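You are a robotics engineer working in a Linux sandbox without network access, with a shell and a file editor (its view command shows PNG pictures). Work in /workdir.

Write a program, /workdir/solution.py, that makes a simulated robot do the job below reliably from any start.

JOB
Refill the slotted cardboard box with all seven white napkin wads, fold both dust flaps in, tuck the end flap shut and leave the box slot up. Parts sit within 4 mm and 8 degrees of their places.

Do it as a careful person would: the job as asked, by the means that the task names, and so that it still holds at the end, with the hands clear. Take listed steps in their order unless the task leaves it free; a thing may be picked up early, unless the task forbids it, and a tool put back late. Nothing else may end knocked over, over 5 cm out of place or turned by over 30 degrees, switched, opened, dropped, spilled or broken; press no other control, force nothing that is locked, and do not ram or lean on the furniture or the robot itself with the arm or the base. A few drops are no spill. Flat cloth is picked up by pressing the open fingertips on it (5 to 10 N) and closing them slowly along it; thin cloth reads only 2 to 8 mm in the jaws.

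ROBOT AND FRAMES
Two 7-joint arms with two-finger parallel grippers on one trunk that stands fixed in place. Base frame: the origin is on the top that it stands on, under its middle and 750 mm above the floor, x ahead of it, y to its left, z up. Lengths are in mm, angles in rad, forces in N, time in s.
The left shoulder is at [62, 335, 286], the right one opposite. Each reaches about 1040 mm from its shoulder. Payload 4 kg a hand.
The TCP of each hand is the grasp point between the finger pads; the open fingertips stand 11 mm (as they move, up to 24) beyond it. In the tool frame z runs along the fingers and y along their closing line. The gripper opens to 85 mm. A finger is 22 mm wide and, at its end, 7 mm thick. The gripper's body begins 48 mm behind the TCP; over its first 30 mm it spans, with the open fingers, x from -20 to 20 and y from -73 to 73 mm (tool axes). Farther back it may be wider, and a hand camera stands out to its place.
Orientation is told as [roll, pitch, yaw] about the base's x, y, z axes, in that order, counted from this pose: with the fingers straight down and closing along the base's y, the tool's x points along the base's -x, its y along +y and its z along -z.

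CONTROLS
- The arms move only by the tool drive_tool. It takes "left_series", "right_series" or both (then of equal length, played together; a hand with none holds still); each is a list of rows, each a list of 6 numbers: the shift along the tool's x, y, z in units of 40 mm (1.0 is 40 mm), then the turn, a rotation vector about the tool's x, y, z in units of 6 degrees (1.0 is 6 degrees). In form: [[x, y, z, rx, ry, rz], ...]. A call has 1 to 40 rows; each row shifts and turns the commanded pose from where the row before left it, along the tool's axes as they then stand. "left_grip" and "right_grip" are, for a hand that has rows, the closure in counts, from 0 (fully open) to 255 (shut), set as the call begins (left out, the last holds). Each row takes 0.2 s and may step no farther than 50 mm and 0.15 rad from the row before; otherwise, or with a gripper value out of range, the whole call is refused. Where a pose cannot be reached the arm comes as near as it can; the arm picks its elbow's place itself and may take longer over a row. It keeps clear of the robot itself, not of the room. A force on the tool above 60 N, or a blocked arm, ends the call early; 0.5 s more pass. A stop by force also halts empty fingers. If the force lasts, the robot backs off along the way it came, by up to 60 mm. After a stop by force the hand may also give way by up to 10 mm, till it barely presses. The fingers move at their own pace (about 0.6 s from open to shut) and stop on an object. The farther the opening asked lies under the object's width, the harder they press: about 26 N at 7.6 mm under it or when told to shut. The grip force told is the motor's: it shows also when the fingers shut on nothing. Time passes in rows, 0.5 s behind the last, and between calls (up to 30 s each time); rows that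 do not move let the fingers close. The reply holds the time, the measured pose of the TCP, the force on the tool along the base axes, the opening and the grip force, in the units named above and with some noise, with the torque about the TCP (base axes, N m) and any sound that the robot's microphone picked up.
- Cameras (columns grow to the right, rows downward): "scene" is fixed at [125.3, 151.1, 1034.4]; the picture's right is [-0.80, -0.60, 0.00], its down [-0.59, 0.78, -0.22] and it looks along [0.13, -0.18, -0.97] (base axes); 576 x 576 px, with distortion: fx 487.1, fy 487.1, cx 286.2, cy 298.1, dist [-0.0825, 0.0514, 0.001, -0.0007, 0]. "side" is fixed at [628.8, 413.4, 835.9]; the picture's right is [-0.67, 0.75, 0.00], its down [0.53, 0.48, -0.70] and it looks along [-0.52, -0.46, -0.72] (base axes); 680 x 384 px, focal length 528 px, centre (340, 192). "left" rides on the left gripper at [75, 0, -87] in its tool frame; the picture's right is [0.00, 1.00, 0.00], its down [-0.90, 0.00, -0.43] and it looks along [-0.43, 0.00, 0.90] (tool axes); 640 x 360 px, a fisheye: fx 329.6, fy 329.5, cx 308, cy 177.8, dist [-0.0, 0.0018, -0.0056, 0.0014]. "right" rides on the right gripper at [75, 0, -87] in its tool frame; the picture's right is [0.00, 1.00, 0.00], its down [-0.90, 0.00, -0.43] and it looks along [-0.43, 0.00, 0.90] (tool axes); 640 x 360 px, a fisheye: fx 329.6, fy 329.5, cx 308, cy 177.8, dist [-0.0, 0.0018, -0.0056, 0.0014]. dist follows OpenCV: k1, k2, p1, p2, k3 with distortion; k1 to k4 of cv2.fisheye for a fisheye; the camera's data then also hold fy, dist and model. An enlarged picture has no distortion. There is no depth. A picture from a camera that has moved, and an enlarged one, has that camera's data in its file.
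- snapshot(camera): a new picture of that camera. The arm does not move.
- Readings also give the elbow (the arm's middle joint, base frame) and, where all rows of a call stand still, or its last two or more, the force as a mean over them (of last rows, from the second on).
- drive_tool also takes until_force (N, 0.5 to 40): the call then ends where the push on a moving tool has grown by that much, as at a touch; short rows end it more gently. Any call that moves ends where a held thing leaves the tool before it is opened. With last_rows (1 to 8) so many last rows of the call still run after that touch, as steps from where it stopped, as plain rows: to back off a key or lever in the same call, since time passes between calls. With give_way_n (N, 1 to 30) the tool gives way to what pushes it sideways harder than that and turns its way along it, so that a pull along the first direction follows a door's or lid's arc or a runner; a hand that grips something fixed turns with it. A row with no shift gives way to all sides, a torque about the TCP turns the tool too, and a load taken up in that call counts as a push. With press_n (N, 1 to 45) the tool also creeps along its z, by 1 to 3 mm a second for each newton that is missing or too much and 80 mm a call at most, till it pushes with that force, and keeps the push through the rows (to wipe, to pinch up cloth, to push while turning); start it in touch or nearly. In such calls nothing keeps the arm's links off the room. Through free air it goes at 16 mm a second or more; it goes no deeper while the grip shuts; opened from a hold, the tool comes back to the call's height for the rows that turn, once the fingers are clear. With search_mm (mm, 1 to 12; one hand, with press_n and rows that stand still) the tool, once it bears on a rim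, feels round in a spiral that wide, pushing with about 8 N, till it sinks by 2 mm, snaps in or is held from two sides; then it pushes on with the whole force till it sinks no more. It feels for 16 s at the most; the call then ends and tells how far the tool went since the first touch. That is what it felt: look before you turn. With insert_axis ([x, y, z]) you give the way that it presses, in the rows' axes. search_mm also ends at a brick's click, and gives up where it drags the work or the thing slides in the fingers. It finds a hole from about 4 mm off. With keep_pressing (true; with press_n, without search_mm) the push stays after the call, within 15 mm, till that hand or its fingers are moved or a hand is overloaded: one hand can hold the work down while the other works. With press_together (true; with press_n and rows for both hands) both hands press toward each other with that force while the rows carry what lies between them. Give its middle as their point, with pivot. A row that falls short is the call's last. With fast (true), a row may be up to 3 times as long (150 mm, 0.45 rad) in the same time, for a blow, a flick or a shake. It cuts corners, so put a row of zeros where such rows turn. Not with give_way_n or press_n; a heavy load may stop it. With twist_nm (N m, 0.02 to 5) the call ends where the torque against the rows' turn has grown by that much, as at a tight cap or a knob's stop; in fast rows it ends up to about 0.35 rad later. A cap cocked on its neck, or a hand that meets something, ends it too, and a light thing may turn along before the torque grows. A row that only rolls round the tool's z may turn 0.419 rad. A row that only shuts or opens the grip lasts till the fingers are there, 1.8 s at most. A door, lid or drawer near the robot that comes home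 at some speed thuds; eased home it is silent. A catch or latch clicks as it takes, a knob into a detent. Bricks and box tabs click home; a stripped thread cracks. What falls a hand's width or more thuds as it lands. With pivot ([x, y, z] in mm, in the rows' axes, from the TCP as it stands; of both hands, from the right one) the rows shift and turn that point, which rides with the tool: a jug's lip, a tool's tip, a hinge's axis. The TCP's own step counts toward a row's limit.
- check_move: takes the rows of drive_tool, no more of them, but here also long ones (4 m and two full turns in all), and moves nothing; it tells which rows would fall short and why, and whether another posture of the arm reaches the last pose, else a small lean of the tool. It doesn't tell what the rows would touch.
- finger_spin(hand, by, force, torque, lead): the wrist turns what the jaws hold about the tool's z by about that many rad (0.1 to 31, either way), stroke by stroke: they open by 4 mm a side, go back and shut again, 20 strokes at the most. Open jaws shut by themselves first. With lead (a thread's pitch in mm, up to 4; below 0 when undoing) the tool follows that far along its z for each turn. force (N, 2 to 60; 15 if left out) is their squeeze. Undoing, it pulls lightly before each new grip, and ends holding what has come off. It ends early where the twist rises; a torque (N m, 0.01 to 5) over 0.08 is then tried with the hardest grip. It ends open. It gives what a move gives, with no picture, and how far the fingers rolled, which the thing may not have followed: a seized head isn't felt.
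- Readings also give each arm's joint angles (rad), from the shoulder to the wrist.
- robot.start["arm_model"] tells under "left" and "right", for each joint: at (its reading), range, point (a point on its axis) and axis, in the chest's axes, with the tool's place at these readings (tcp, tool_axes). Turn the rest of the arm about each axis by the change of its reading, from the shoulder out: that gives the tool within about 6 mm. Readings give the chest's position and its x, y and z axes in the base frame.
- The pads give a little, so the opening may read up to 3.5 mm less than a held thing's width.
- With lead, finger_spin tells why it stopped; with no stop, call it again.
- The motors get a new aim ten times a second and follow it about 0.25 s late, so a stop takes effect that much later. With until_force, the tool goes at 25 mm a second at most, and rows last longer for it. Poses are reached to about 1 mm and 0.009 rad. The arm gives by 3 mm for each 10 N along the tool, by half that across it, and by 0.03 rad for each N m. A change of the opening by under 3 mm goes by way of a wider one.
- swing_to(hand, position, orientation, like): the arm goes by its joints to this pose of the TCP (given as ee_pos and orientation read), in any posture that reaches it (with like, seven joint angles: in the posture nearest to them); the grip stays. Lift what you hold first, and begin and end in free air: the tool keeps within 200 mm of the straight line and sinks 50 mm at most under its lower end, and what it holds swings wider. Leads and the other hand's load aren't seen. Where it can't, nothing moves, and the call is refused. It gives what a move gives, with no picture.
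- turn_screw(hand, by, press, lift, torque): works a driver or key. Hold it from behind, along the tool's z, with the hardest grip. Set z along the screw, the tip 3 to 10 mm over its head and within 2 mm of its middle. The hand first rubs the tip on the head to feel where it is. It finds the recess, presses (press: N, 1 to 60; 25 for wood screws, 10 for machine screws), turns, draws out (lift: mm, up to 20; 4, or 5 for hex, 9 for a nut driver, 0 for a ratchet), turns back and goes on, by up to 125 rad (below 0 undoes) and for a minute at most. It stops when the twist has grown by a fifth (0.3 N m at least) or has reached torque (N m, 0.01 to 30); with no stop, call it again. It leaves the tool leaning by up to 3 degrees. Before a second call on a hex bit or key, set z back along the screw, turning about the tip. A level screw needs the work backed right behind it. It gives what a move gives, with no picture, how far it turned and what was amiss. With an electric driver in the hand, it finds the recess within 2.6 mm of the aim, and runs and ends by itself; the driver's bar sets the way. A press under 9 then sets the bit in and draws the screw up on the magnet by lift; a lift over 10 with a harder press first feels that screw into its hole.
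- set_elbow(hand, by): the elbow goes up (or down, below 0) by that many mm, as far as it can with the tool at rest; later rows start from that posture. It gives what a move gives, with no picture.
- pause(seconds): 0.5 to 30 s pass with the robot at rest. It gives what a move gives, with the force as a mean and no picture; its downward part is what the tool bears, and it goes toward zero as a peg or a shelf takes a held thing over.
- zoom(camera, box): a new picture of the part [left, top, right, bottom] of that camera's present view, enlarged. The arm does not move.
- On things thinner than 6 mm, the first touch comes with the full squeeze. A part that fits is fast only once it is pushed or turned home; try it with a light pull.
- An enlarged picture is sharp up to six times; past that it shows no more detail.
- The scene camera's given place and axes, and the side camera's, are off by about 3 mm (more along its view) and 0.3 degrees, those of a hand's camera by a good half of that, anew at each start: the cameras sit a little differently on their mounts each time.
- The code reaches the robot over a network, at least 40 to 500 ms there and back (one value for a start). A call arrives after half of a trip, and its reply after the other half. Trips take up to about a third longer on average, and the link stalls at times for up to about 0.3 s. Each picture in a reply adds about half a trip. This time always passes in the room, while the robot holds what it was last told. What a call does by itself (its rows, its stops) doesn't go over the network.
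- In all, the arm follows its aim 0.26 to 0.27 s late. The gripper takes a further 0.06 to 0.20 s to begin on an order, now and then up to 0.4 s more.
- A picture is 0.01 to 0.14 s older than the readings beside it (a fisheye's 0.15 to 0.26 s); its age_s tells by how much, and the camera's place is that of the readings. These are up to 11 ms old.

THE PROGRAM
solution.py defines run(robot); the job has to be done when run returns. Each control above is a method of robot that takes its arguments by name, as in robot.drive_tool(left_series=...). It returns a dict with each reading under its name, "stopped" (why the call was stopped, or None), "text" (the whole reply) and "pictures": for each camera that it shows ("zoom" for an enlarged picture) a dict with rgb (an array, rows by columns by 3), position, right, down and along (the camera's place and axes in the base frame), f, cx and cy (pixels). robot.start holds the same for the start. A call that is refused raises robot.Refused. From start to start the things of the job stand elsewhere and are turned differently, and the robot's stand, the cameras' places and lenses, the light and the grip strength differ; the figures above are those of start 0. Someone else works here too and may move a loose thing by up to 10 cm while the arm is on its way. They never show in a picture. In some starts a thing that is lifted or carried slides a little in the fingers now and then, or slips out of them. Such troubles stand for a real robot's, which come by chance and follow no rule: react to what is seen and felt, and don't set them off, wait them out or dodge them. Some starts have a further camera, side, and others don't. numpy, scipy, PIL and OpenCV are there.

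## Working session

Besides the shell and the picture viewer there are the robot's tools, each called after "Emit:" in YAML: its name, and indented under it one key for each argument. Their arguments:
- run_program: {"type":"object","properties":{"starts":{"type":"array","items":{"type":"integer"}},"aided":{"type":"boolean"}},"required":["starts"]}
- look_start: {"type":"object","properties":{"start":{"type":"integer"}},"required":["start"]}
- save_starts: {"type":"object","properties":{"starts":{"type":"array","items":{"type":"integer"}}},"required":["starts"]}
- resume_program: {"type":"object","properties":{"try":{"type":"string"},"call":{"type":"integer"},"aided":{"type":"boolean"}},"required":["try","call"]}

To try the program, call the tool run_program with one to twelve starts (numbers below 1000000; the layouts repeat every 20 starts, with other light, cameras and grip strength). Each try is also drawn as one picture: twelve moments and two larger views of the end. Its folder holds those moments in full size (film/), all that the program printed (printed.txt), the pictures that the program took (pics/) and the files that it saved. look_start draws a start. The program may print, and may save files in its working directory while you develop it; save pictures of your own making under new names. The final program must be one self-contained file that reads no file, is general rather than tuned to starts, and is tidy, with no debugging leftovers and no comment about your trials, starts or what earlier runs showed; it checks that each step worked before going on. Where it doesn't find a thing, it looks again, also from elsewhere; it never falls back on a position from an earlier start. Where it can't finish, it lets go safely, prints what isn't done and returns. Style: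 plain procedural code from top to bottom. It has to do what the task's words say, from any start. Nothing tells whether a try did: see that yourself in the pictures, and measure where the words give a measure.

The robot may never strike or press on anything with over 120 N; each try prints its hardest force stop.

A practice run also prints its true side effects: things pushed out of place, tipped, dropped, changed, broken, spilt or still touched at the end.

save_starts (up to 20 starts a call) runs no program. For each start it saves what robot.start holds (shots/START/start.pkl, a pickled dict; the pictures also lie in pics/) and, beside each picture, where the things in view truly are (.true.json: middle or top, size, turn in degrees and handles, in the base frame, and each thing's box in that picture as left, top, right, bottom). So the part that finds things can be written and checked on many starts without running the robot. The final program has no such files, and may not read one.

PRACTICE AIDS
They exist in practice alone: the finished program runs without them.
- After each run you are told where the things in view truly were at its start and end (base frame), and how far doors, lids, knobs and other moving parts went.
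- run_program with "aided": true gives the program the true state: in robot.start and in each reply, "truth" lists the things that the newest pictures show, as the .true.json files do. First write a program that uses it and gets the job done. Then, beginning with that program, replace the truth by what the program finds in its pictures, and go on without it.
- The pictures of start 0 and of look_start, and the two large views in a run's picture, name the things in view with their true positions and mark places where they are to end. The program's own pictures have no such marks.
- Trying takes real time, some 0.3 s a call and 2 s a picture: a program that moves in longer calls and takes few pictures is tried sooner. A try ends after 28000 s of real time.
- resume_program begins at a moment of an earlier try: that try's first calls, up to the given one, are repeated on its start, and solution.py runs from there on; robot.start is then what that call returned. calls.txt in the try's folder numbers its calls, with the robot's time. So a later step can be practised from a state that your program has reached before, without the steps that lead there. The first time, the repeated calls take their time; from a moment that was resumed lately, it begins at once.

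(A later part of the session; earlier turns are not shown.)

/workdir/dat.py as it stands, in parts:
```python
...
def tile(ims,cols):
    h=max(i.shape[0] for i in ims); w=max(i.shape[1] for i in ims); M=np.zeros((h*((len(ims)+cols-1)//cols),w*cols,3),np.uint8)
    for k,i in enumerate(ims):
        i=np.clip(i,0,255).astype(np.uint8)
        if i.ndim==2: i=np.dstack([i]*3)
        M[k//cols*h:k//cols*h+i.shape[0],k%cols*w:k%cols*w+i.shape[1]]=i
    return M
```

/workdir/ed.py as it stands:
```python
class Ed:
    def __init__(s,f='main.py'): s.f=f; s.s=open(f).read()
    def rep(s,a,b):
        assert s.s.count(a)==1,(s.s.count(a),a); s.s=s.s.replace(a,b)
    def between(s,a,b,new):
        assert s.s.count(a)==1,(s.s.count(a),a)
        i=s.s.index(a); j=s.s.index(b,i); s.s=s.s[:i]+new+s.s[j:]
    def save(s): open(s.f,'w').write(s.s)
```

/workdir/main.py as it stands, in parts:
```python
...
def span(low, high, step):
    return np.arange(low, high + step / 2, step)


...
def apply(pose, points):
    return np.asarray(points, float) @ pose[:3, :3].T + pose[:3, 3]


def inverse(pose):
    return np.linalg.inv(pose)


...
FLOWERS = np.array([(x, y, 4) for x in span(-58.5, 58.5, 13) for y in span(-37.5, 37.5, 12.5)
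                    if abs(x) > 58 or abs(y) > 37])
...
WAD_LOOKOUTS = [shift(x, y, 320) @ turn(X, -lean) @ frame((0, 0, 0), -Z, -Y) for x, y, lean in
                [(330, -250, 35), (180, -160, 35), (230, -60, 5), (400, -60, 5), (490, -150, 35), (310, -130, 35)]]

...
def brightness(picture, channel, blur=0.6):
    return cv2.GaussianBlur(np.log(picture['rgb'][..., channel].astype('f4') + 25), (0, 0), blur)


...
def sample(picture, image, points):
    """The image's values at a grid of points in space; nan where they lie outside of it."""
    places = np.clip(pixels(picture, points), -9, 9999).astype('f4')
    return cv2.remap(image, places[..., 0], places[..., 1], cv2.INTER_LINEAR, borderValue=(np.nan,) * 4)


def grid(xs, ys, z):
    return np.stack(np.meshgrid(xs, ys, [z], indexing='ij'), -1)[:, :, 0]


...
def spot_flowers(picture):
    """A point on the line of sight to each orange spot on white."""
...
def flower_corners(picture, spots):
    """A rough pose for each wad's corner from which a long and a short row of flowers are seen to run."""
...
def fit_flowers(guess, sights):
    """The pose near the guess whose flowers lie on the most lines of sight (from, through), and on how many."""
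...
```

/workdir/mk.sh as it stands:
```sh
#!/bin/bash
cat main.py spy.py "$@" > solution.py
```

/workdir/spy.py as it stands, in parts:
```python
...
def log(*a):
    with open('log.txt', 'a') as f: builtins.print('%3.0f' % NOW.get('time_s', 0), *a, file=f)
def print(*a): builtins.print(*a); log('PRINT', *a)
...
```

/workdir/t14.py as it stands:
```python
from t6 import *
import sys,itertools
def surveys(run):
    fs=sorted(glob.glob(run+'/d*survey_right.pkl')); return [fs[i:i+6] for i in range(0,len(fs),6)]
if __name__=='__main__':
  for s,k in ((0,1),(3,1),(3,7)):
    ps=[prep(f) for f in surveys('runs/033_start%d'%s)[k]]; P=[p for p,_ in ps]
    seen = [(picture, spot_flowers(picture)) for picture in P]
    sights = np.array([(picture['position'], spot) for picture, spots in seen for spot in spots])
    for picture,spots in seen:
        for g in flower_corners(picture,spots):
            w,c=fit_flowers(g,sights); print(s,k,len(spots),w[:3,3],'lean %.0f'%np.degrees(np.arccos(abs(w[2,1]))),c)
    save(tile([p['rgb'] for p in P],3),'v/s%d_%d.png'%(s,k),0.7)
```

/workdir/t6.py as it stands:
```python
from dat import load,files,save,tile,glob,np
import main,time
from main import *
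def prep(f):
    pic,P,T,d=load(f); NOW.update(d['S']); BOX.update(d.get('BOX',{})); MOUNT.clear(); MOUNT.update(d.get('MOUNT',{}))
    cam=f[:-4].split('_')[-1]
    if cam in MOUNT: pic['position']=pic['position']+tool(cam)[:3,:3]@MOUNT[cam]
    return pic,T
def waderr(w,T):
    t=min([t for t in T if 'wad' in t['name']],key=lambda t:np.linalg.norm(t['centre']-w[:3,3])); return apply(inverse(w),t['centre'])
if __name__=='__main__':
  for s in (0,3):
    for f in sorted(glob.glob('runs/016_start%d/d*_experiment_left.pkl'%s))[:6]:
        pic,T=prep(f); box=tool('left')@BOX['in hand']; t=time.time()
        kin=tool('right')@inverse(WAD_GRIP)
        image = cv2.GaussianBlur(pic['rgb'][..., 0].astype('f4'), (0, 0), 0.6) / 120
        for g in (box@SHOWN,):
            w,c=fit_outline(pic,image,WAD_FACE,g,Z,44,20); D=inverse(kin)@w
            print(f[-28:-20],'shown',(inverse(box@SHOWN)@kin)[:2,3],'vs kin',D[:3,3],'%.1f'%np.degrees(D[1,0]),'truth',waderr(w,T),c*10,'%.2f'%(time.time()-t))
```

View /workdir/v/s3_7.png

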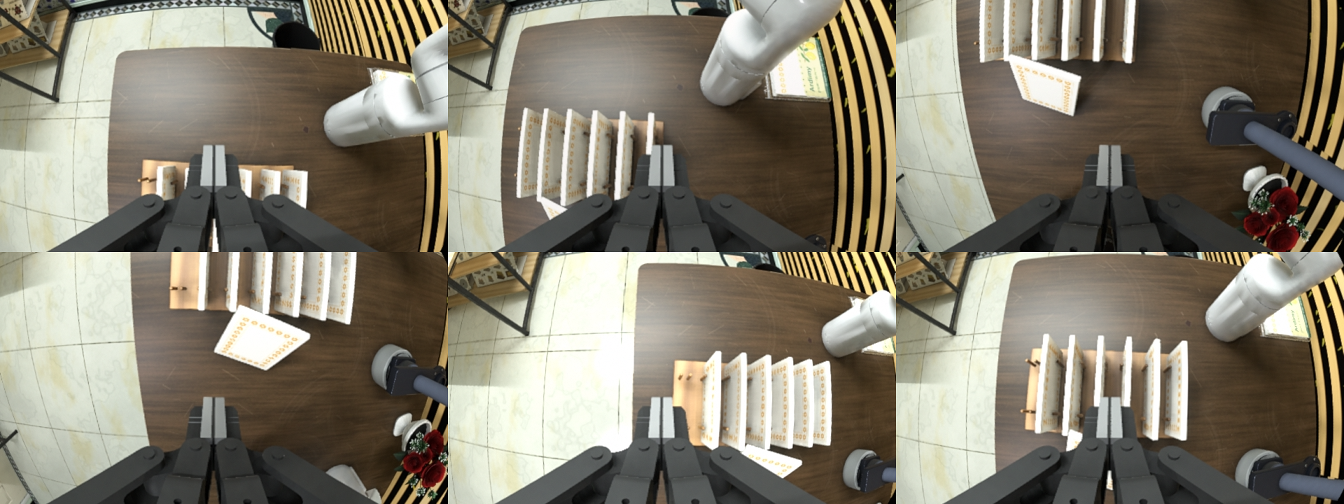

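```bash
cd /workdir && cat > t15.py <<'EOF'
from t14 import *
ps=[prep(f) for f in surveys('runs/033_start3')[7]]; P=[p for p,_ in ps]
ims=[]
for p in (P[2],P[3]):
    sp=spot_flowers(p); g=grid(span(240,440,0.4),span(-150,30,0.4),50)
    im=np.ascontiguousarray(np.nan_to_num(sample(p,p['rgb'].astype('f4'),g)).astype('u1'))
    for s in sp: cv2.circle(im,(int((s[1]+150)/0.4),int((s[0]-240)/0.4)),3,(0,0,255),1)
    ims.append(im)
save(tile(ims,2))
EOF
python3 t15.py
```

```text
(no output)
```

View /workdir/v/a.png

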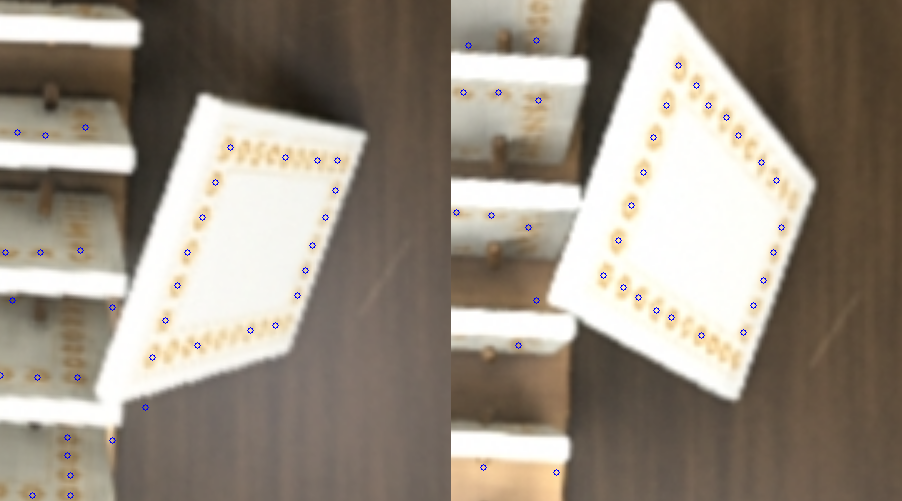

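```bash
cd /workdir && python3 - <<'EOF'
from ed import Ed
e=Ed()
e.rep("""                [(330, -250, 35), (180, -160, 35), (230, -60, 5), (400, -60, 5), (490, -150, 35), (310, -130, 35)]]""",
"""                [(330, -250, 35), (180, -160, 35), (230, -60, 5), (400, -60, 5), (490, -150, 35), (330, 20, 35),
                 (310, -130, 35)]]""")
e.save()
s=open('t14.py').read().replace("def surveys(run):","def surveys(run,n=7):").replace("fs[i:i+6] for i in range(0,len(fs),6)","fs[i:i+n] for i in range(0,len(fs),n)")
open('t14.py','w').write(s)
EOF
./mk.sh x4.py; python3 -c "import solution"
```

```text
(no output)
```

Emit:
run_program:
  starts: [0,1,3,4]
  aided: true

```text
start 0: the program ran to its end; ended at 603 s after 371 calls; force stops 0; side effects: none; picture: runs/035_start0/film.png
truly, at the start (base frame, mm): slotted cardboard box middle [180.0, 81.0, 41.0], turned 88.0 degrees; white napkin wad middle [388.0, -145.0, 61.0], turned 92.0 degrees; white napkin wad middle [346.0, -147.0, 61.0], turned 92.0 degrees; white napkin wad middle [304.0, -148.0, 61.0], turned 92.0 degrees; white napkin wad middle [262.0, -149.0, 61.0], turned 92.0 degrees; white napkin wad middle [220.0, -156.0, 61.0], turned 91.0 degrees; white napkin wad middle [178.0, -153.0, 61.0], turned 92.0 degrees; white napkin wad middle [136.0, -152.0, 61.0], turned 92.0 degrees; wooden peg rack middle [262.0, -149.0, 28.0], turned 92.0 degrees; front dust flap middle [244.0, -27.0, 39.0], turned to 111.6 degrees (shut 0.0, open 120.0); tuck tab middle [175.0, -77.0, 47.0], turned to 41.9 degrees (shut 0.0, open 80.0)
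truly, at the end (base frame, mm): slotted cardboard box middle [182.0, 83.0, 41.0], turned 88.0 degrees; white napkin wad middle [188.0, 96.0, 6.0], turned -92.0 degrees; white napkin wad middle [188.0, 96.0, 15.0], turned -92.0 degrees; white napkin wad middle [191.0, 96.0, 23.0], turned -92.0 degrees; white napkin wad middle [185.0, 96.0, 32.0], turned -92.0 degrees; white napkin wad middle [191.0, 96.0, 40.0], turned -92.0 degrees; white napkin wad middle [404.0, 177.0, 4.0], turned 154.0 degrees; white napkin wad middle [173.0, 96.0, 48.0], turned -92.0 degrees; rear dust flap middle [113.0, -21.0, 39.0], turned to 103.9 degrees (shut 0.0, open 120.0); front dust flap middle [244.0, -25.0, 39.0], turned to 103.9 degrees (shut 0.0, open 120.0); box end flap middle [178.0, -43.0, 16.0], turned to 68.1 degrees (shut 0.0, open 90.0); tuck tab middle [177.0, -80.0, 38.0], turned to 44.9 degrees (shut 0.0, open 80.0); wooden peg rack middle [278.0, -147.0, 28.0], turned 93.0 degrees; artificial rose bunch middle [-157.0, 195.0, 129.0], turned 90.0 degrees; flower pot middle [-178.0, 172.0, 40.0], turned 102.0 degrees
truly, parts that move: front dust flap turns from 0 (shut) to 120 (open) degrees: 111.6 at the start, 103.9 to 111.7 on the way, 103.9 at the end; tuck tab turns from 0 (shut) to 80 (open) degrees: 41.9 at the start, 41.9 to 44.9 on the way, 44.9 at the end; rear dust flap turns from 0 (shut) to 120 (open) degrees: 111.7 at the start, 103.9 to 111.7 on the way, 103.9 at the end; box end flap turns from 0 (shut) to 90 (open) degrees: 60.5 at the start, 60.5 to 68.1 on the way, 68.1 at the end
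Stopped: no further wad could be taken. Not done: filling the box, folding the dust flaps, tucking the end flap, leaving the box slot up.

start 1: the program ran to its end; ended at 838 s after 399 calls; force stops 0; side effects: none; picture: runs/035_start1/film.png
truly, at the start (base frame, mm): slotted cardboard box middle [180.0, 80.0, 41.0], turned 88.0 degrees; white napkin wad middle [402.0, -305.0, 61.0], turned 77.0 degrees; white napkin wad middle [361.0, -296.0, 61.0], turned 77.0 degrees; white napkin wad middle [320.0, -286.0, 61.0], turned 77.0 degrees; white napkin wad middle [279.0, -277.0, 61.0], turned 77.0 degrees; white napkin wad middle [238.0, -267.0, 61.0], turned 77.0 degrees; white napkin wad middle [197.0, -257.0, 61.0], turned 77.0 degrees; white napkin wad middle [156.0, -248.0, 61.0], turned 77.0 degrees; front dust flap middle [243.0, -28.0, 39.0], turned to 111.0 degrees (shut 0.0, open 120.0); wooden peg rack middle [279.0, -277.0, 28.0], turned 77.0 degrees; tuck tab middle [174.0, -79.0, 46.0], turned to 45.0 degrees (shut 0.0, open 80.0)
truly, at the end (base frame, mm): slotted cardboard box middle [179.0, 81.0, 41.0], turned 88.0 degrees; white napkin wad middle [188.0, 94.0, 6.0], turned -92.0 degrees; white napkin wad middle [412.0, -494.0, 4.0], turned 72.0 degrees; white napkin wad middle [170.0, 94.0, 15.0], turned -92.0 degrees; white napkin wad middle [188.0, 94.0, 23.0], turned -92.0 degrees; white napkin wad middle [184.0, 94.0, 32.0], turned -92.0 degrees; white napkin wad middle [183.0, 94.0, 40.0], turned -92.0 degrees; white napkin wad middle [187.0, 94.0, 48.0], turned -92.0 degrees; rear dust flap middle [111.0, -23.0, 39.0], turned to 102.4 degrees (shut 0.0, open 120.0); front dust flap middle [240.0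, -27.0, 39.0], turned to 102.4 degrees (shut 0.0, open 120.0); box end flap middle [175.0, -46.0, 15.0], turned to 69.3 degrees (shut 0.0, open 90.0); tuck tab middle [174.0, -83.0, 36.0], turned to 44.9 degrees (shut 0.0, open 80.0); artificial rose bunch middle [-156.0, 195.0, 129.0], turned 90.0 degrees; wooden peg rack middle [210.0, -413.0, 28.0], turned 25.0 degrees; flower pot middle [-178.0, 172.0, 40.0], turned 102.0 degrees
truly, parts that move: front dust flap turns from 0 (shut) to 120 (open) degrees: 111 at the start, 102.4 to 111 on the way, 102.4 at the end; tuck tab turns from 0 (shut) to 80 (open) degrees: 45 at the start, 44.9 to 45 on the way, 44.9 at the end; rear dust flap turns from 0 (shut) to 120 (open) degrees: 111.1 at the start, 102.4 to 111.1 on the way, 102.4 at the end; box end flap turns from 0 (shut) to 90 (open) degrees: 61.4 at the start, 61.4 to 69.3 on the way, 69.3 at the end
Stopped: no further wad could be taken. Not done: filling the box, folding the dust flaps, tucking the end flap, leaving the box slot up.

start 3: the program ran to its end; ended at 673 s after 380 calls; force stops 0; side effects: none; picture: runs/035_start3/film.png
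truly, at the start (base frame, mm): slotted cardboard box middle [230.0, 80.0, 41.0], turned 88.0 degrees; white napkin wad middle [455.0, -184.0, 61.0], turned 87.0 degrees; white napkin wad middle [413.0, -181.0, 61.0], turned 87.0 degrees; white napkin wad middle [371.0, -179.0, 61.0], turned 87.0 degrees; white napkin wad middle [329.0, -177.0, 61.0], turned 87.0 degrees; white napkin wad middle [287.0, -175.0, 61.0], turned 87.0 degrees; white napkin wad middle [245.0, -173.0, 61.0], turned 87.0 degrees; white napkin wad middle [204.0, -170.0, 61.0], turned 87.0 degrees; front dust flap middle [293.0, -28.0, 39.0], turned to 111.0 degrees (shut 0.0, open 120.0); wooden peg rack middle [329.0, -177.0, 28.0], turned 87.0 degrees; tuck tab middle [224.0, -79.0, 46.0], turned to 45.0 degrees (shut 0.0, open 80.0); box end flap middle [225.0, -44.0, 20.0], turned to 61.4 degrees (shut 0.0, open 90.0); rear dust flap middle [159.0, -23.0, 39.0], turned to 111.1 degrees (shut 0.0, open 120.0)
truly, at the end (base frame, mm): slotted cardboard box middle [232.0, 83.0, 41.0], turned 88.0 degrees; white napkin wad middle [240.0, 95.0, 48.0], turned -92.0 degrees; white napkin wad middle [239.0, 95.0, 6.0], turned -92.0 degrees; white napkin wad middle [233.0, 96.0, 15.0], turned -92.0 degrees; white napkin wad middle [241.0, 95.0, 23.0], turned -92.0 degrees; white napkin wad middle [234.0, 95.0, 57.0], turned -92.0 degrees; white napkin wad middle [232.0, 96.0, 31.0], turned -92.0 degrees; white napkin wad middle [231.0, 96.0, 40.0], turned -92.0 degrees; tuck tab middle [229.0, 1.0, 79.0], turned to 3.1 degrees (shut 0.0, open 80.0); box end flap middle [229.0, -8.0, 42.0], turned to -0.0 degrees (shut 0.0, open 90.0); front dust flap middle [272.0, -7.0, 39.0], turned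 to 1.5 degrees (shut 0.0, open 120.0); rear dust flap middle [185.0, -4.0, 39.0], turned to 1.5 degrees (shut 0.0, open 120.0); wooden peg rack middle [346.0, -178.0, 28.0], turned 89.0 degrees; artificial rose bunch middle [-106.0, 195.0, 129.0], turned 90.0 degrees; flower pot middle [-128.0, 172.0, 40.0], turned 102.0 degrees
truly, parts that move: front dust flap turns from 0 (shut) to 120 (open) degrees: 111 at the start, 1.5 to 150 on the way, 1.5 at the end; tuck tab turns from 0 (shut) to 80 (open) degrees: 45 at the start, -22.7 to 46.4 on the way, 3.1 at the end; box end flap turns from 0 (shut) to 90 (open) degrees: 61.4 at the start, -0 to 75.1 on the way, -0 at the end; rear dust flap turns from 0 (shut) to 120 (open) degrees: 111.1 at the start, 1.5 to 127.6 on the way, 1.5 at the end
The box is filled, shut and lies slot up.

start 4: the program ran to its end; ended at 231 s after 127 calls; force stops 0; side effects: none; picture: runs/035_start4/film.png
truly, at the start (base frame, mm): slotted cardboard box middle [180.0, 80.0, 41.0], turned 88.0 degrees; white napkin wad middle [399.0, -204.0, 61.0], turned 89.0 degrees; white napkin wad middle [357.0, -203.0, 61.0], turned 89.0 degrees; white napkin wad middle [315.0, -203.0, 61.0], turned 89.0 degrees; white napkin wad middle [273.0, -202.0, 61.0], turned 89.0 degrees; white napkin wad middle [231.0, -201.0, 61.0], turned 89.0 degrees; white napkin wad middle [189.0, -201.0, 61.0], turned 89.0 degrees; white napkin wad middle [147.0, -200.0, 61.0], turned 89.0 degrees; front dust flap middle [243.0, -28.0, 39.0], turned to 111.0 degrees (shut 0.0, open 120.0); wooden peg rack middle [273.0, -202.0, 28.0], turned 89.0 degrees; tuck tab middle [174.0, -78.0, 46.0], turned to 45.0 degrees (shut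 0.0, open 80.0)
truly, at the end (base frame, mm): slotted cardboard box middle [182.0, 83.0, 48.0], turned 87.0 degrees; white napkin wad middle [181.0, 95.0, 12.0], turned -93.0 degrees; white napkin wad middle [265.0, 17.0, 4.0], turned 142.0 degrees; white napkin wad middle [313.0, -204.0, 61.0], turned 89.0 degrees; white napkin wad middle [271.0, -202.0, 61.0], turned 90.0 degrees; white napkin wad middle [229.0, -201.0, 61.0], turned 90.0 degrees; white napkin wad middle [187.0, -201.0, 61.0], turned 90.0 degrees; white napkin wad middle [145.0, -201.0, 61.0], turned 90.0 degrees; front dust flap middle [241.0, -26.0, 53.0], turned to 106.6 degrees (shut 0.0, open 120.0); rear dust flap middle [110.0, -19.0, 46.0], turned to 106.6 degrees (shut 0.0, open 120.0); box end flap middle [176.0, -43.0, 29.0], turned to 65.6 degrees (shut 0.0, open 90.0); tuck tab middle [172.0, -78.0, 53.0], turned to 44.9 degrees (shut 0.0, open 80.0); wooden peg rack middle [271.0, -202.0, 28.0], turned 90.0 degrees; artificial rose bunch middle [-157.0, 195.0, 129.0], turned 90.0 degrees; flower pot middle [-178.0, 172.0, 40.0], turned 102.0 degrees
truly, parts that move: front dust flap turns from 0 (shut) to 120 (open) degrees: 111 at the start, 106.6 to 111 on the way, 106.6 at the end; tuck tab turns from 0 (shut) to 80 (open) degrees: 45 at the start, 44.9 to 45 on the way, 44.9 at the end; rear dust flap turns from 0 (shut) to 120 (open) degrees: 111.1 at the start, 106.6 to 111.1 on the way, 106.6 at the end; box end flap turns from 0 (shut) to 90 (open) degrees: 61.4 at the start, 61.4 to 65.6 on the way, 65.6 at the end
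Stopped: it found no way there; nothing moved. Not done: filling the box, folding the dust flaps, tucking the end flap, leaving the box slot up.
```

```bash
cd /workdir; cat > lg.sh <<'EOF'
#!/bin/bash
r=$1; shift
for d in $(ls -d runs/${r}_start* | sort -V); do echo == $d; cut -c1-${W:-170} $d/log.txt | grep -v -e calibrate -e grip_box -e 'standing 7 fallen \[\] true \[\]' -e 'heard: thud$' -e 'put_wad_back gap 2' -e 'put_wad_back gap 0' -e 'release_box l.*as much'; done
EOF
chmod +x lg.sh; ./lg.sh 035
```

```text
== runs/035_start0
 79 DROPPED 0 0.69
301 DROPPED 6 1.89
323 #192 survey standing 1 fallen [[201.0, 56.0, 5.0]] true [(200, 56, 4, 130, 180)]
377 #224 survey standing 0 fallen [[201.0, 56.0, 4.0]] true [(200, 56, 4, 130, 180)]
406 #229 push_wad done
426 #245 survey standing 0 fallen [[405.0, 175.0, 5.0]] true [(404, 175, 4, 153, 180)]
445 #249 push_wad done
461 #264 survey standing 0 fallen [[407.0, 178.0, 4.0]] true [(404, 177, 4, 154, 180)]
465 #265 push_wad done
481 #280 survey standing 0 fallen [[406.0, 176.0, 5.0]] true [(404, 177, 4, 154, 180)]
485 #281 push_wad done
502 #296 survey standing 0 fallen [[407.0, 177.0, 4.0]] true [(404, 177, 4, 154, 180)]
505 #297 push_wad done
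522 #312 survey standing 0 fallen [[407.0, 178.0, 3.0]] true [(404, 177, 4, 154, 180)]
525 #313 push_wad done
541 #328 survey standing 0 fallen [[408.0, 179.0, 1.0]] true [(404, 177, 4, 154, 180)]
545 #329 push_wad done
562 #344 survey standing 0 fallen [[406.0, 177.0, 5.0]] true [(404, 177, 4, 154, 180)]
565 #345 push_wad done
581 #360 survey standing 0 fallen [[406.0, 176.0, 5.0]] true [(404, 177, 4, 154, 180)]
585 #361 push_wad done
585 PRINT Stopped: no further wad could be taken. Not done: filling the box, folding the dust flaps, tucking the end flap, leaving the box slot up.
585 FAILED ['fill_box', 'take_wad']
603 END bo 68 fr 104 re 104 tu 45 - 0.9 1.9 2.9 4.0 5.0 5.0 6.0
== runs/035_start1
 85 DROPPED 0 0.72
172 DROPPED 2 2.55
198 #112 survey standing 5 fallen [[285.0, 110.0, 6.0]] true [(284, 111, 4, 97, 180)]
421 #216 survey standing 0 fallen [[285.0, 110.0, 7.0]] true [(284, 111, 4, 97, 180)]
447 #221 push_wad done
470 #237 survey standing 0 fallen [[489.0, 117.0, 8.0]] true [(487, 118, 4, 90, 180)]
504 #247 pinch False at [529.  55.  10.] dir [-0.5  0.8 -0.3] gap 42.5
534 #264 survey standing 0 fallen [[488.0, 117.0, 7.0]] true [(486, 118, 4, 89, 180)]
560 #272 pinch r [527.  56.  17.] F [-0.2 -1.3  4.8] gap 23.5  stopped in row 2 (right hand): the force on the tool changed by as much as was asked; the commanded pose no
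568 #274 pinch False at [527.  56.  10.] dir [ 0.   0.8 -0.6] gap 42.5
597 #291 survey standing 0 fallen [[489.0, 121.0, 6.0]] true [(487, 121, 4, 90, 180)]
614 #295 push_wad done
638 #311 survey standing 0 fallen [] true [(489, 121, 4, 90, 180)]
638 #311 push_wad done
660 #326 survey standing 0 fallen [[492.0, 121.0, 6.0]] true [(489, 121, 4, 90, 180)]
688 #331 push_wad done
707 #346 survey standing 0 fallen [[492.0, 121.0, 7.0]] true [(489, 121, 4, 90, 180)]
752 #353 push_wad done
774 #369 survey standing 0 fallen [[414.0, -493.0, 9.0]] true [(412, -494, 4, 72, 180)]
786 #372 push_wad r [ 346. -472.   27.] F [0.1 0.3 1.3] gap 59.6  stopped in row 6 (right hand): the force on the tool changed by as much as was asked; the commanded pose
791 #373 push_wad done
815 #389 survey standing 0 fallen [] true [(412, -494, 4, 72, 180)]
815 #389 push_wad done
815 PRINT Stopped: no further wad could be taken. Not done: filling the box, folding the dust flaps, tucking the end flap, leaving the box slot up.
815 FAILED ['fill_box', 'take_wad']
829 #396 track_box moved [ 0.3 -0.1  1.6] [ 0.1 -0.4 -0.1] c [-0.   0.4  0.3] hinge [-0.2  0.3 -0.2] gap 48.0 26.8 bo 69 fr 102 re 102 tu 45
838 END bo 69 fr 102 re 102 tu 45 - 1.0 1.0 2.1 3.1 4.0 5.0 6.0
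== runs/035_start3
 81 DROPPED 0 1.43
100 #65 survey standing 6 fallen [[244.0, -176.0, 115.0]] true []
138 #75 pinch False at [ 239. -249.  112.] dir [0.1 1.  0. ] gap 41.8
173 #94 survey standing 8 fallen [] true []
178 #96 measure_wad None [ 0.   0.8 -0.1  0.7  3.5  0.2]
182 #100 pinch r [420. -99. 140.] F [ 0.1 -0.2  0.1] gap 24.2  stopped in row 4 (right hand): the force on the tool changed by as much as was asked; the commanded pose no
187 #102 pinch False at [ 419. -124.  103.] dir [-0.  -0.6 -0.8] gap 24.2
209 #119 measure_wad None [ 0.5  0.6  0.1 -0.   5.1  0.7]
228 DROPPED 1 1.64
247 #149 survey standing 7 fallen [] true [(304, -18, 53, 128, 90)]
360 #205 measure_wad [306. -19.] err [ 2.2 -8.  -1. ] yaw -0.5 [ 4.7 10.   4.7  9.2 11.3 -0. ]
361 #207 measure_wad [306. -18.] err [ 1.2 -8.  -1. ] yaw -0.5 [ 3.9  8.3  4.4  8.4 10.8  0.1]
361 #208 pinch r [252.  50. 148.] F [ 1.5 -4.8  7. ] gap 24.0   
362 #209 pinch r [255.  47. 140.] F [ 0.8 -0.4  1. ] gap 24.5  stopped in row 4 (right hand): the force on the tool changed by as much as was asked; the commanded pose no
368 #211 pinch False at [269.  27. 103.] dir [ 0.4 -0.4 -0.8] gap 24.5
384 #226 survey standing 4 fallen [] true [(304, -18, 53, 128, 90)]
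390 #230 pinch r [ 299. -116.  104.] F [-0.1 -0.8  1.4] gap 23.8  stopped in row 12 (right hand): the force on the tool changed by as much as was asked; the commanded pos
397 #232 pinch False at [ 300. -118.  103.] dir [-0.  -0.6 -0.8] gap 23.8
413 #247 survey standing 4 fallen [] true [(304, -18, 53, 128, 90)]
427 #254 track_box moved [ -8.1  -6.3 -16.6] [-2.1  5.5 -0.9] c [-0.4 -1.   0.3] hinge [ 0.3 -0.2  0.6] gap 48.8 34.0 bo 60 fr 113 re 113 tu 45
437 #260 measure_held_wad off [-5.8  1.7] -3.5 err [ 0.2 -0.3 -0. ] yaw 0.8 677654153420202
506 #301 survey standing 3 fallen [] true [(304, -18, 53, 128, 90)]
512 #303 measure_wad None [ 0.3  0.4 -0.1 -0.   4.7  0.7]
514 #305 measure_wad [306. -19.] err [ 2.4 -8.  -1. ] yaw -0.2 [ 4.3  9.3  4.6  9.6 10.8  5.5]
516 #307 measure_wad [306. -18.] err [ 1.4 -8.  -1.2] yaw -0.5 [ 3.7  8.3  4.   8.8 11.4  0.2]
524 #312 track_box moved [ -9.   -3.5 -18.8] [-2.5  6.2  0.1] c [-0.3 -0.2  0. ] hinge [ 0.6 -0.6  0.9] gap 49.8 33.6 bo 47 fr 127 re 127 tu 45
534 #318 measure_held_wad off [ 2.5 -8.6] 0.2 err [ 0.5  0.  -0.3] yaw 0.3 455543332220202
626 #362 end_flap_angle 45.0 bo 44 fr 16 re 16 tu 45
650 #371 seam_width 7.5 bo -0 fr 2 re 2 tu 3
666 #376 release_box l [234. 148. 107.] F [-0.4  0.2 -1.5] gap 49.8 [-0.3  0.7 -1.5  2.5  1.2  0.7  1.1]  left hand out of reach, approached as far as the arm can: row 6 
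673 PRINT The box is filled, shut and lies slot up.
673 END bo -0 fr 2 re 2 tu 3 - - 1.0 1.9 2.9 4.0 5.0 6.0 7.0
== runs/035_start4
 82 #47 measure_held_wad off [-14.2   6.2] -8.5 err [0.7 0.  0.1] yaw 0.3 776520070631202
118 DROPPED 1 1.66
140 #85 survey standing 5 fallen [[264.0, 16.0, 4.0]] true [(265, 17, 4, 142, 180)]
158 #93 pinch False at [ 314. -146.  103.] dir [-0.  -0.6 -0.8] gap 24.2
174 #108 survey standing 4 fallen [[181.0, -202.0, 118.0], [265.0, 16.0, 3.0]] true [(265, 17, 4, 142, 180)]
198 REFUSED swing_to it found no way there; nothing moved
198 PRINT Stopped: it found no way there; nothing moved. Not done: filling the box, folding the dust flaps, tucking the end flap, leaving the box slot up.
198 FAILED ['fill_box', 'take_wad', 'take_posture', 'swing', 'call', 'call', '_answer']
231 END bo 66 fr 107 re 107 tu 45 1.0 1.0
```

```bash
cd /workdir && cat > t16.py <<'EOF'
from t14 import *
from multiprocessing import Pool
def one(fs):
    ps=[prep(f) for f in fs]; P=[p for p,_ in ps]; T=[t for _,tt in ps for t in (tt or []) if 'wad' in t['name']]
    seen = [(picture, spot_flowers(picture)) for picture in P]
    sights = np.array([(picture['position'], spot) for picture, spots in seen for spot in spots]); out=[]
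    for k,(picture,spots) in enumerate(seen):
        for g in flower_corners(picture,spots):
            w,c=fit_flowers(g,sights)
            if c>17 and (abs(w[2,1])<0.97 or abs(w[2,3]-61)>15):
                d=min(np.linalg.norm(t['centre']-w[:3,3]) for t in T)
                sh=sample(picture,brightness(picture,2),apply(w,grid(span(-45,45,3),span(-24,24,3),0))); sh=sh[np.isfinite(sh)]
                lo,med,hi=np.percentile(sh,[15,50,85])
                out.append((fs[0][5:20],k,w[:3,3].round().tolist(),int(c),round(d),round(hi-lo,2),round(np.percentile(brightness(picture,2),99)-lo,2)))
    return out
if __name__=='__main__':
    S=[s for r in sorted(glob.glob('runs/035_*')) for s in surveys(r,7)]+[s for r in sorted(glob.glob('runs/033_*'))+['runs/030_start2'] for s in surveys(r,6)]
    R=[o for r in Pool(4).map(one,S) for o in r]; import pickle; pickle.dump(R,open('ghost.pkl','wb'))
    good=np.array([o[3:] for o in R if o[4]<12],float); print(len(S),len(good)); print('good count',np.percentile(good[:,0],[0,2,10,50]),'spread',np.percentile(good[:,2],[50,90,98,100])*100,'dark',np.percentile(good[:,3],[50,90,98,100])*100)
    for o in R:
        if o[4]>=12 or o[5]>0.25: print(*o)
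EOF
nproc; time python3 t16.py
```

```text
2
78 255
good count [24.  26.1 45.4 59. ] spread [  0.   15.2 110.7 117. ] dark [  0.   14.6 109.8 117. ]
035_start0/d180 5 [161.0, -154.0, 62.0] 50 11 0.4 0.54
035_start0/d180 5 [201.0, 56.0, 5.0] 80 2 0.66 0.65
035_start1/d100 2 [285.0, 110.0, 6.0] 54 2 1.11 1.1
035_start1/d204 2 [285.0, 110.0, 7.0] 50 3 1.07 1.07
035_start3/d053 3 [244.0, -176.0, 115.0] 36 54 0.31 0.31
035_start3/d137 1 [335.0, -169.0, 123.0] 22 63 0.5 0.51
035_start4/d073 5 [264.0, 16.0, 4.0] 75 1 1.12 1.12
035_start4/d096 0 [181.0, -202.0, 118.0] 39 58 1.05 1.09
035_start4/d096 5 [265.0, 16.0, 3.0] 76 1 1.11 1.11
033_start1/d094 2 [275.0, 110.0, 7.0] 47 4 1.14 1.12
033_start1/d196 2 [275.0, 110.0, 7.0] 47 4 1.15 1.13
033_start3/d336 5 [538.0, -26.0, 1.0] 69 4 0.9 0.9
033_start4/d272 3 [469.0, 127.0, 12.0] 49 1 0.38 0.37
033_start4/d299 3 [469.0, 127.0, 13.0] 49 1 1.02 1.0
033_start4/d326 3 [469.0, 127.0, 13.0] 48 1 1.05 1.04
033_start4/d326 3 [469.0, 127.0, 13.0] 48 1 1.05 1.04
033_start4/d353 3 [469.0, 127.0, 13.0] 49 1 0.54 0.54
033_start4/d353 3 [469.0, 127.0, 13.0] 49 1 0.54 0.54
033_start4/d380 3 [469.0, 128.0, 12.0] 48 1 1.17 1.17
030_start2/d145 5 [455.0, -207.0, 20.0] 42 16 0.0 0.0
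real	0m27.265s
user	0m38.485s
sys	0m14.007s
```

```bash
cd /workdir && python3 - <<'EOF'
s=open('t16.py').read()
a=s.index("                sh=sample"); b=s.index("    return out")
s=s[:a]+'''                per=[];sp=[]
                for p,spots in seen:
                    if len(spots)==0: continue
                    st=apply(inverse(w),p['position']); th=apply(inverse(w),spots); hits=st+(th-st)*(4*np.sign(st[2])-st[2])/(th-st)[:,2:]
                    D=np.linalg.norm(hits[:,None,:2]-FLOWERS[:,:2],axis=2); per.append(int((D.min(0)<2).sum()))
                    sh=sample(p,brightness(p,2),apply(w,grid(span(-45,45,3),span(-24,24,3),0)))
                    sp.append(np.nan_to_num(np.percentile(brightness(p,2),99)-np.percentile(sh,10),nan=9))
                out.append((fs[0][5:20],k,w[:3,3].round().tolist(),int(c),round(d),max(per),round(min(sp),2),round(sp[int(np.argmax(per))],2)))
'''+s[b:]
a=s.index("print('good count'")
s=s[:a]+'''print('per',np.percentile(good[:,2],[0,2,10,50]),'dark',np.percentile(good[:,3],[50,90,98,100])*100)
    for o in R:
        if o[4]>=12 or o[5]<22 or o[6]>0.15: print(*o)
'''
open('t16.py','w').write(s)
EOF
time python3 t16.py
```

```text
78 255
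per [11. 21. 23. 30.] dark [  0.    1.   89.1 108. ]
035_start0/d180 5 [161.0, -154.0, 62.0] 50 11 11 0.61 0.67
035_start0/d233 2 [405.0, 175.0, 5.0] 29 2 23 0.65 0.65
035_start0/d252 2 [407.0, 178.0, 4.0] 25 3 23 1.08 1.08
035_start0/d268 2 [406.0, 176.0, 5.0] 26 3 23 0.95 0.95
035_start0/d284 2 [407.0, 177.0, 4.0] 25 3 23 0.95 0.95
035_start0/d300 2 [407.0, 178.0, 3.0] 28 3 23 0.96 0.96
035_start0/d300 2 [407.0, 178.0, 3.0] 28 3 23 0.96 0.96
035_start0/d316 2 [408.0, 179.0, 1.0] 27 5 23 0.44 0.44
035_start0/d332 2 [406.0, 177.0, 5.0] 26 3 23 0.79 0.79
035_start0/d332 2 [406.0, 177.0, 5.0] 26 3 23 0.79 0.79
035_start0/d348 2 [406.0, 176.0, 5.0] 27 2 23 0.9 0.9
035_start3/d053 3 [244.0, -176.0, 115.0] 36 54 13 0.25 9.0
035_start3/d137 1 [335.0, -169.0, 123.0] 22 63 11 0.44 0.54
035_start4/d096 0 [181.0, -202.0, 118.0] 39 58 12 0.35 0.63
033_start0/d053 4 [366.0, -139.0, 99.0] 45 2 21 0.0 0.0
033_start4/d134 2 [276.0, 5.0, 5.0] 41 2 21 0.11 0.25
033_start4/d134 3 [276.0, 5.0, 5.0] 41 2 21 0.12 0.25
033_start4/d202 2 [276.0, 5.0, 5.0] 44 2 21 0.15 0.2
033_start4/d202 3 [276.0, 5.0, 5.0] 44 2 21 0.15 0.2
033_start4/d219 2 [276.0, 4.0, 6.0] 42 3 21 0.15 0.21
033_start4/d219 3 [276.0, 4.0, 6.0] 42 3 21 0.15 0.21
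033_start4/d236 2 [275.0, 5.0, 4.0] 42 1 21 0.15 0.22
033_start4/d236 3 [275.0, 5.0, 4.0] 42 1 21 0.15 0.22
033_start4/d253 2 [275.0, 4.0, 5.0] 41 2 21 0.14 0.23
033_start4/d253 3 [275.0, 4.0, 5.0] 41 2 21 0.15 0.22
033_start4/d272 2 [411.0, 108.0, 5.0] 24 2 18 0.25 0.25
030_start2/d145 5 [455.0, -207.0, 20.0] 42 16 15 0.0 0.0
real	0m28.724s
user	0m41.456s
sys	0m13.452s
```

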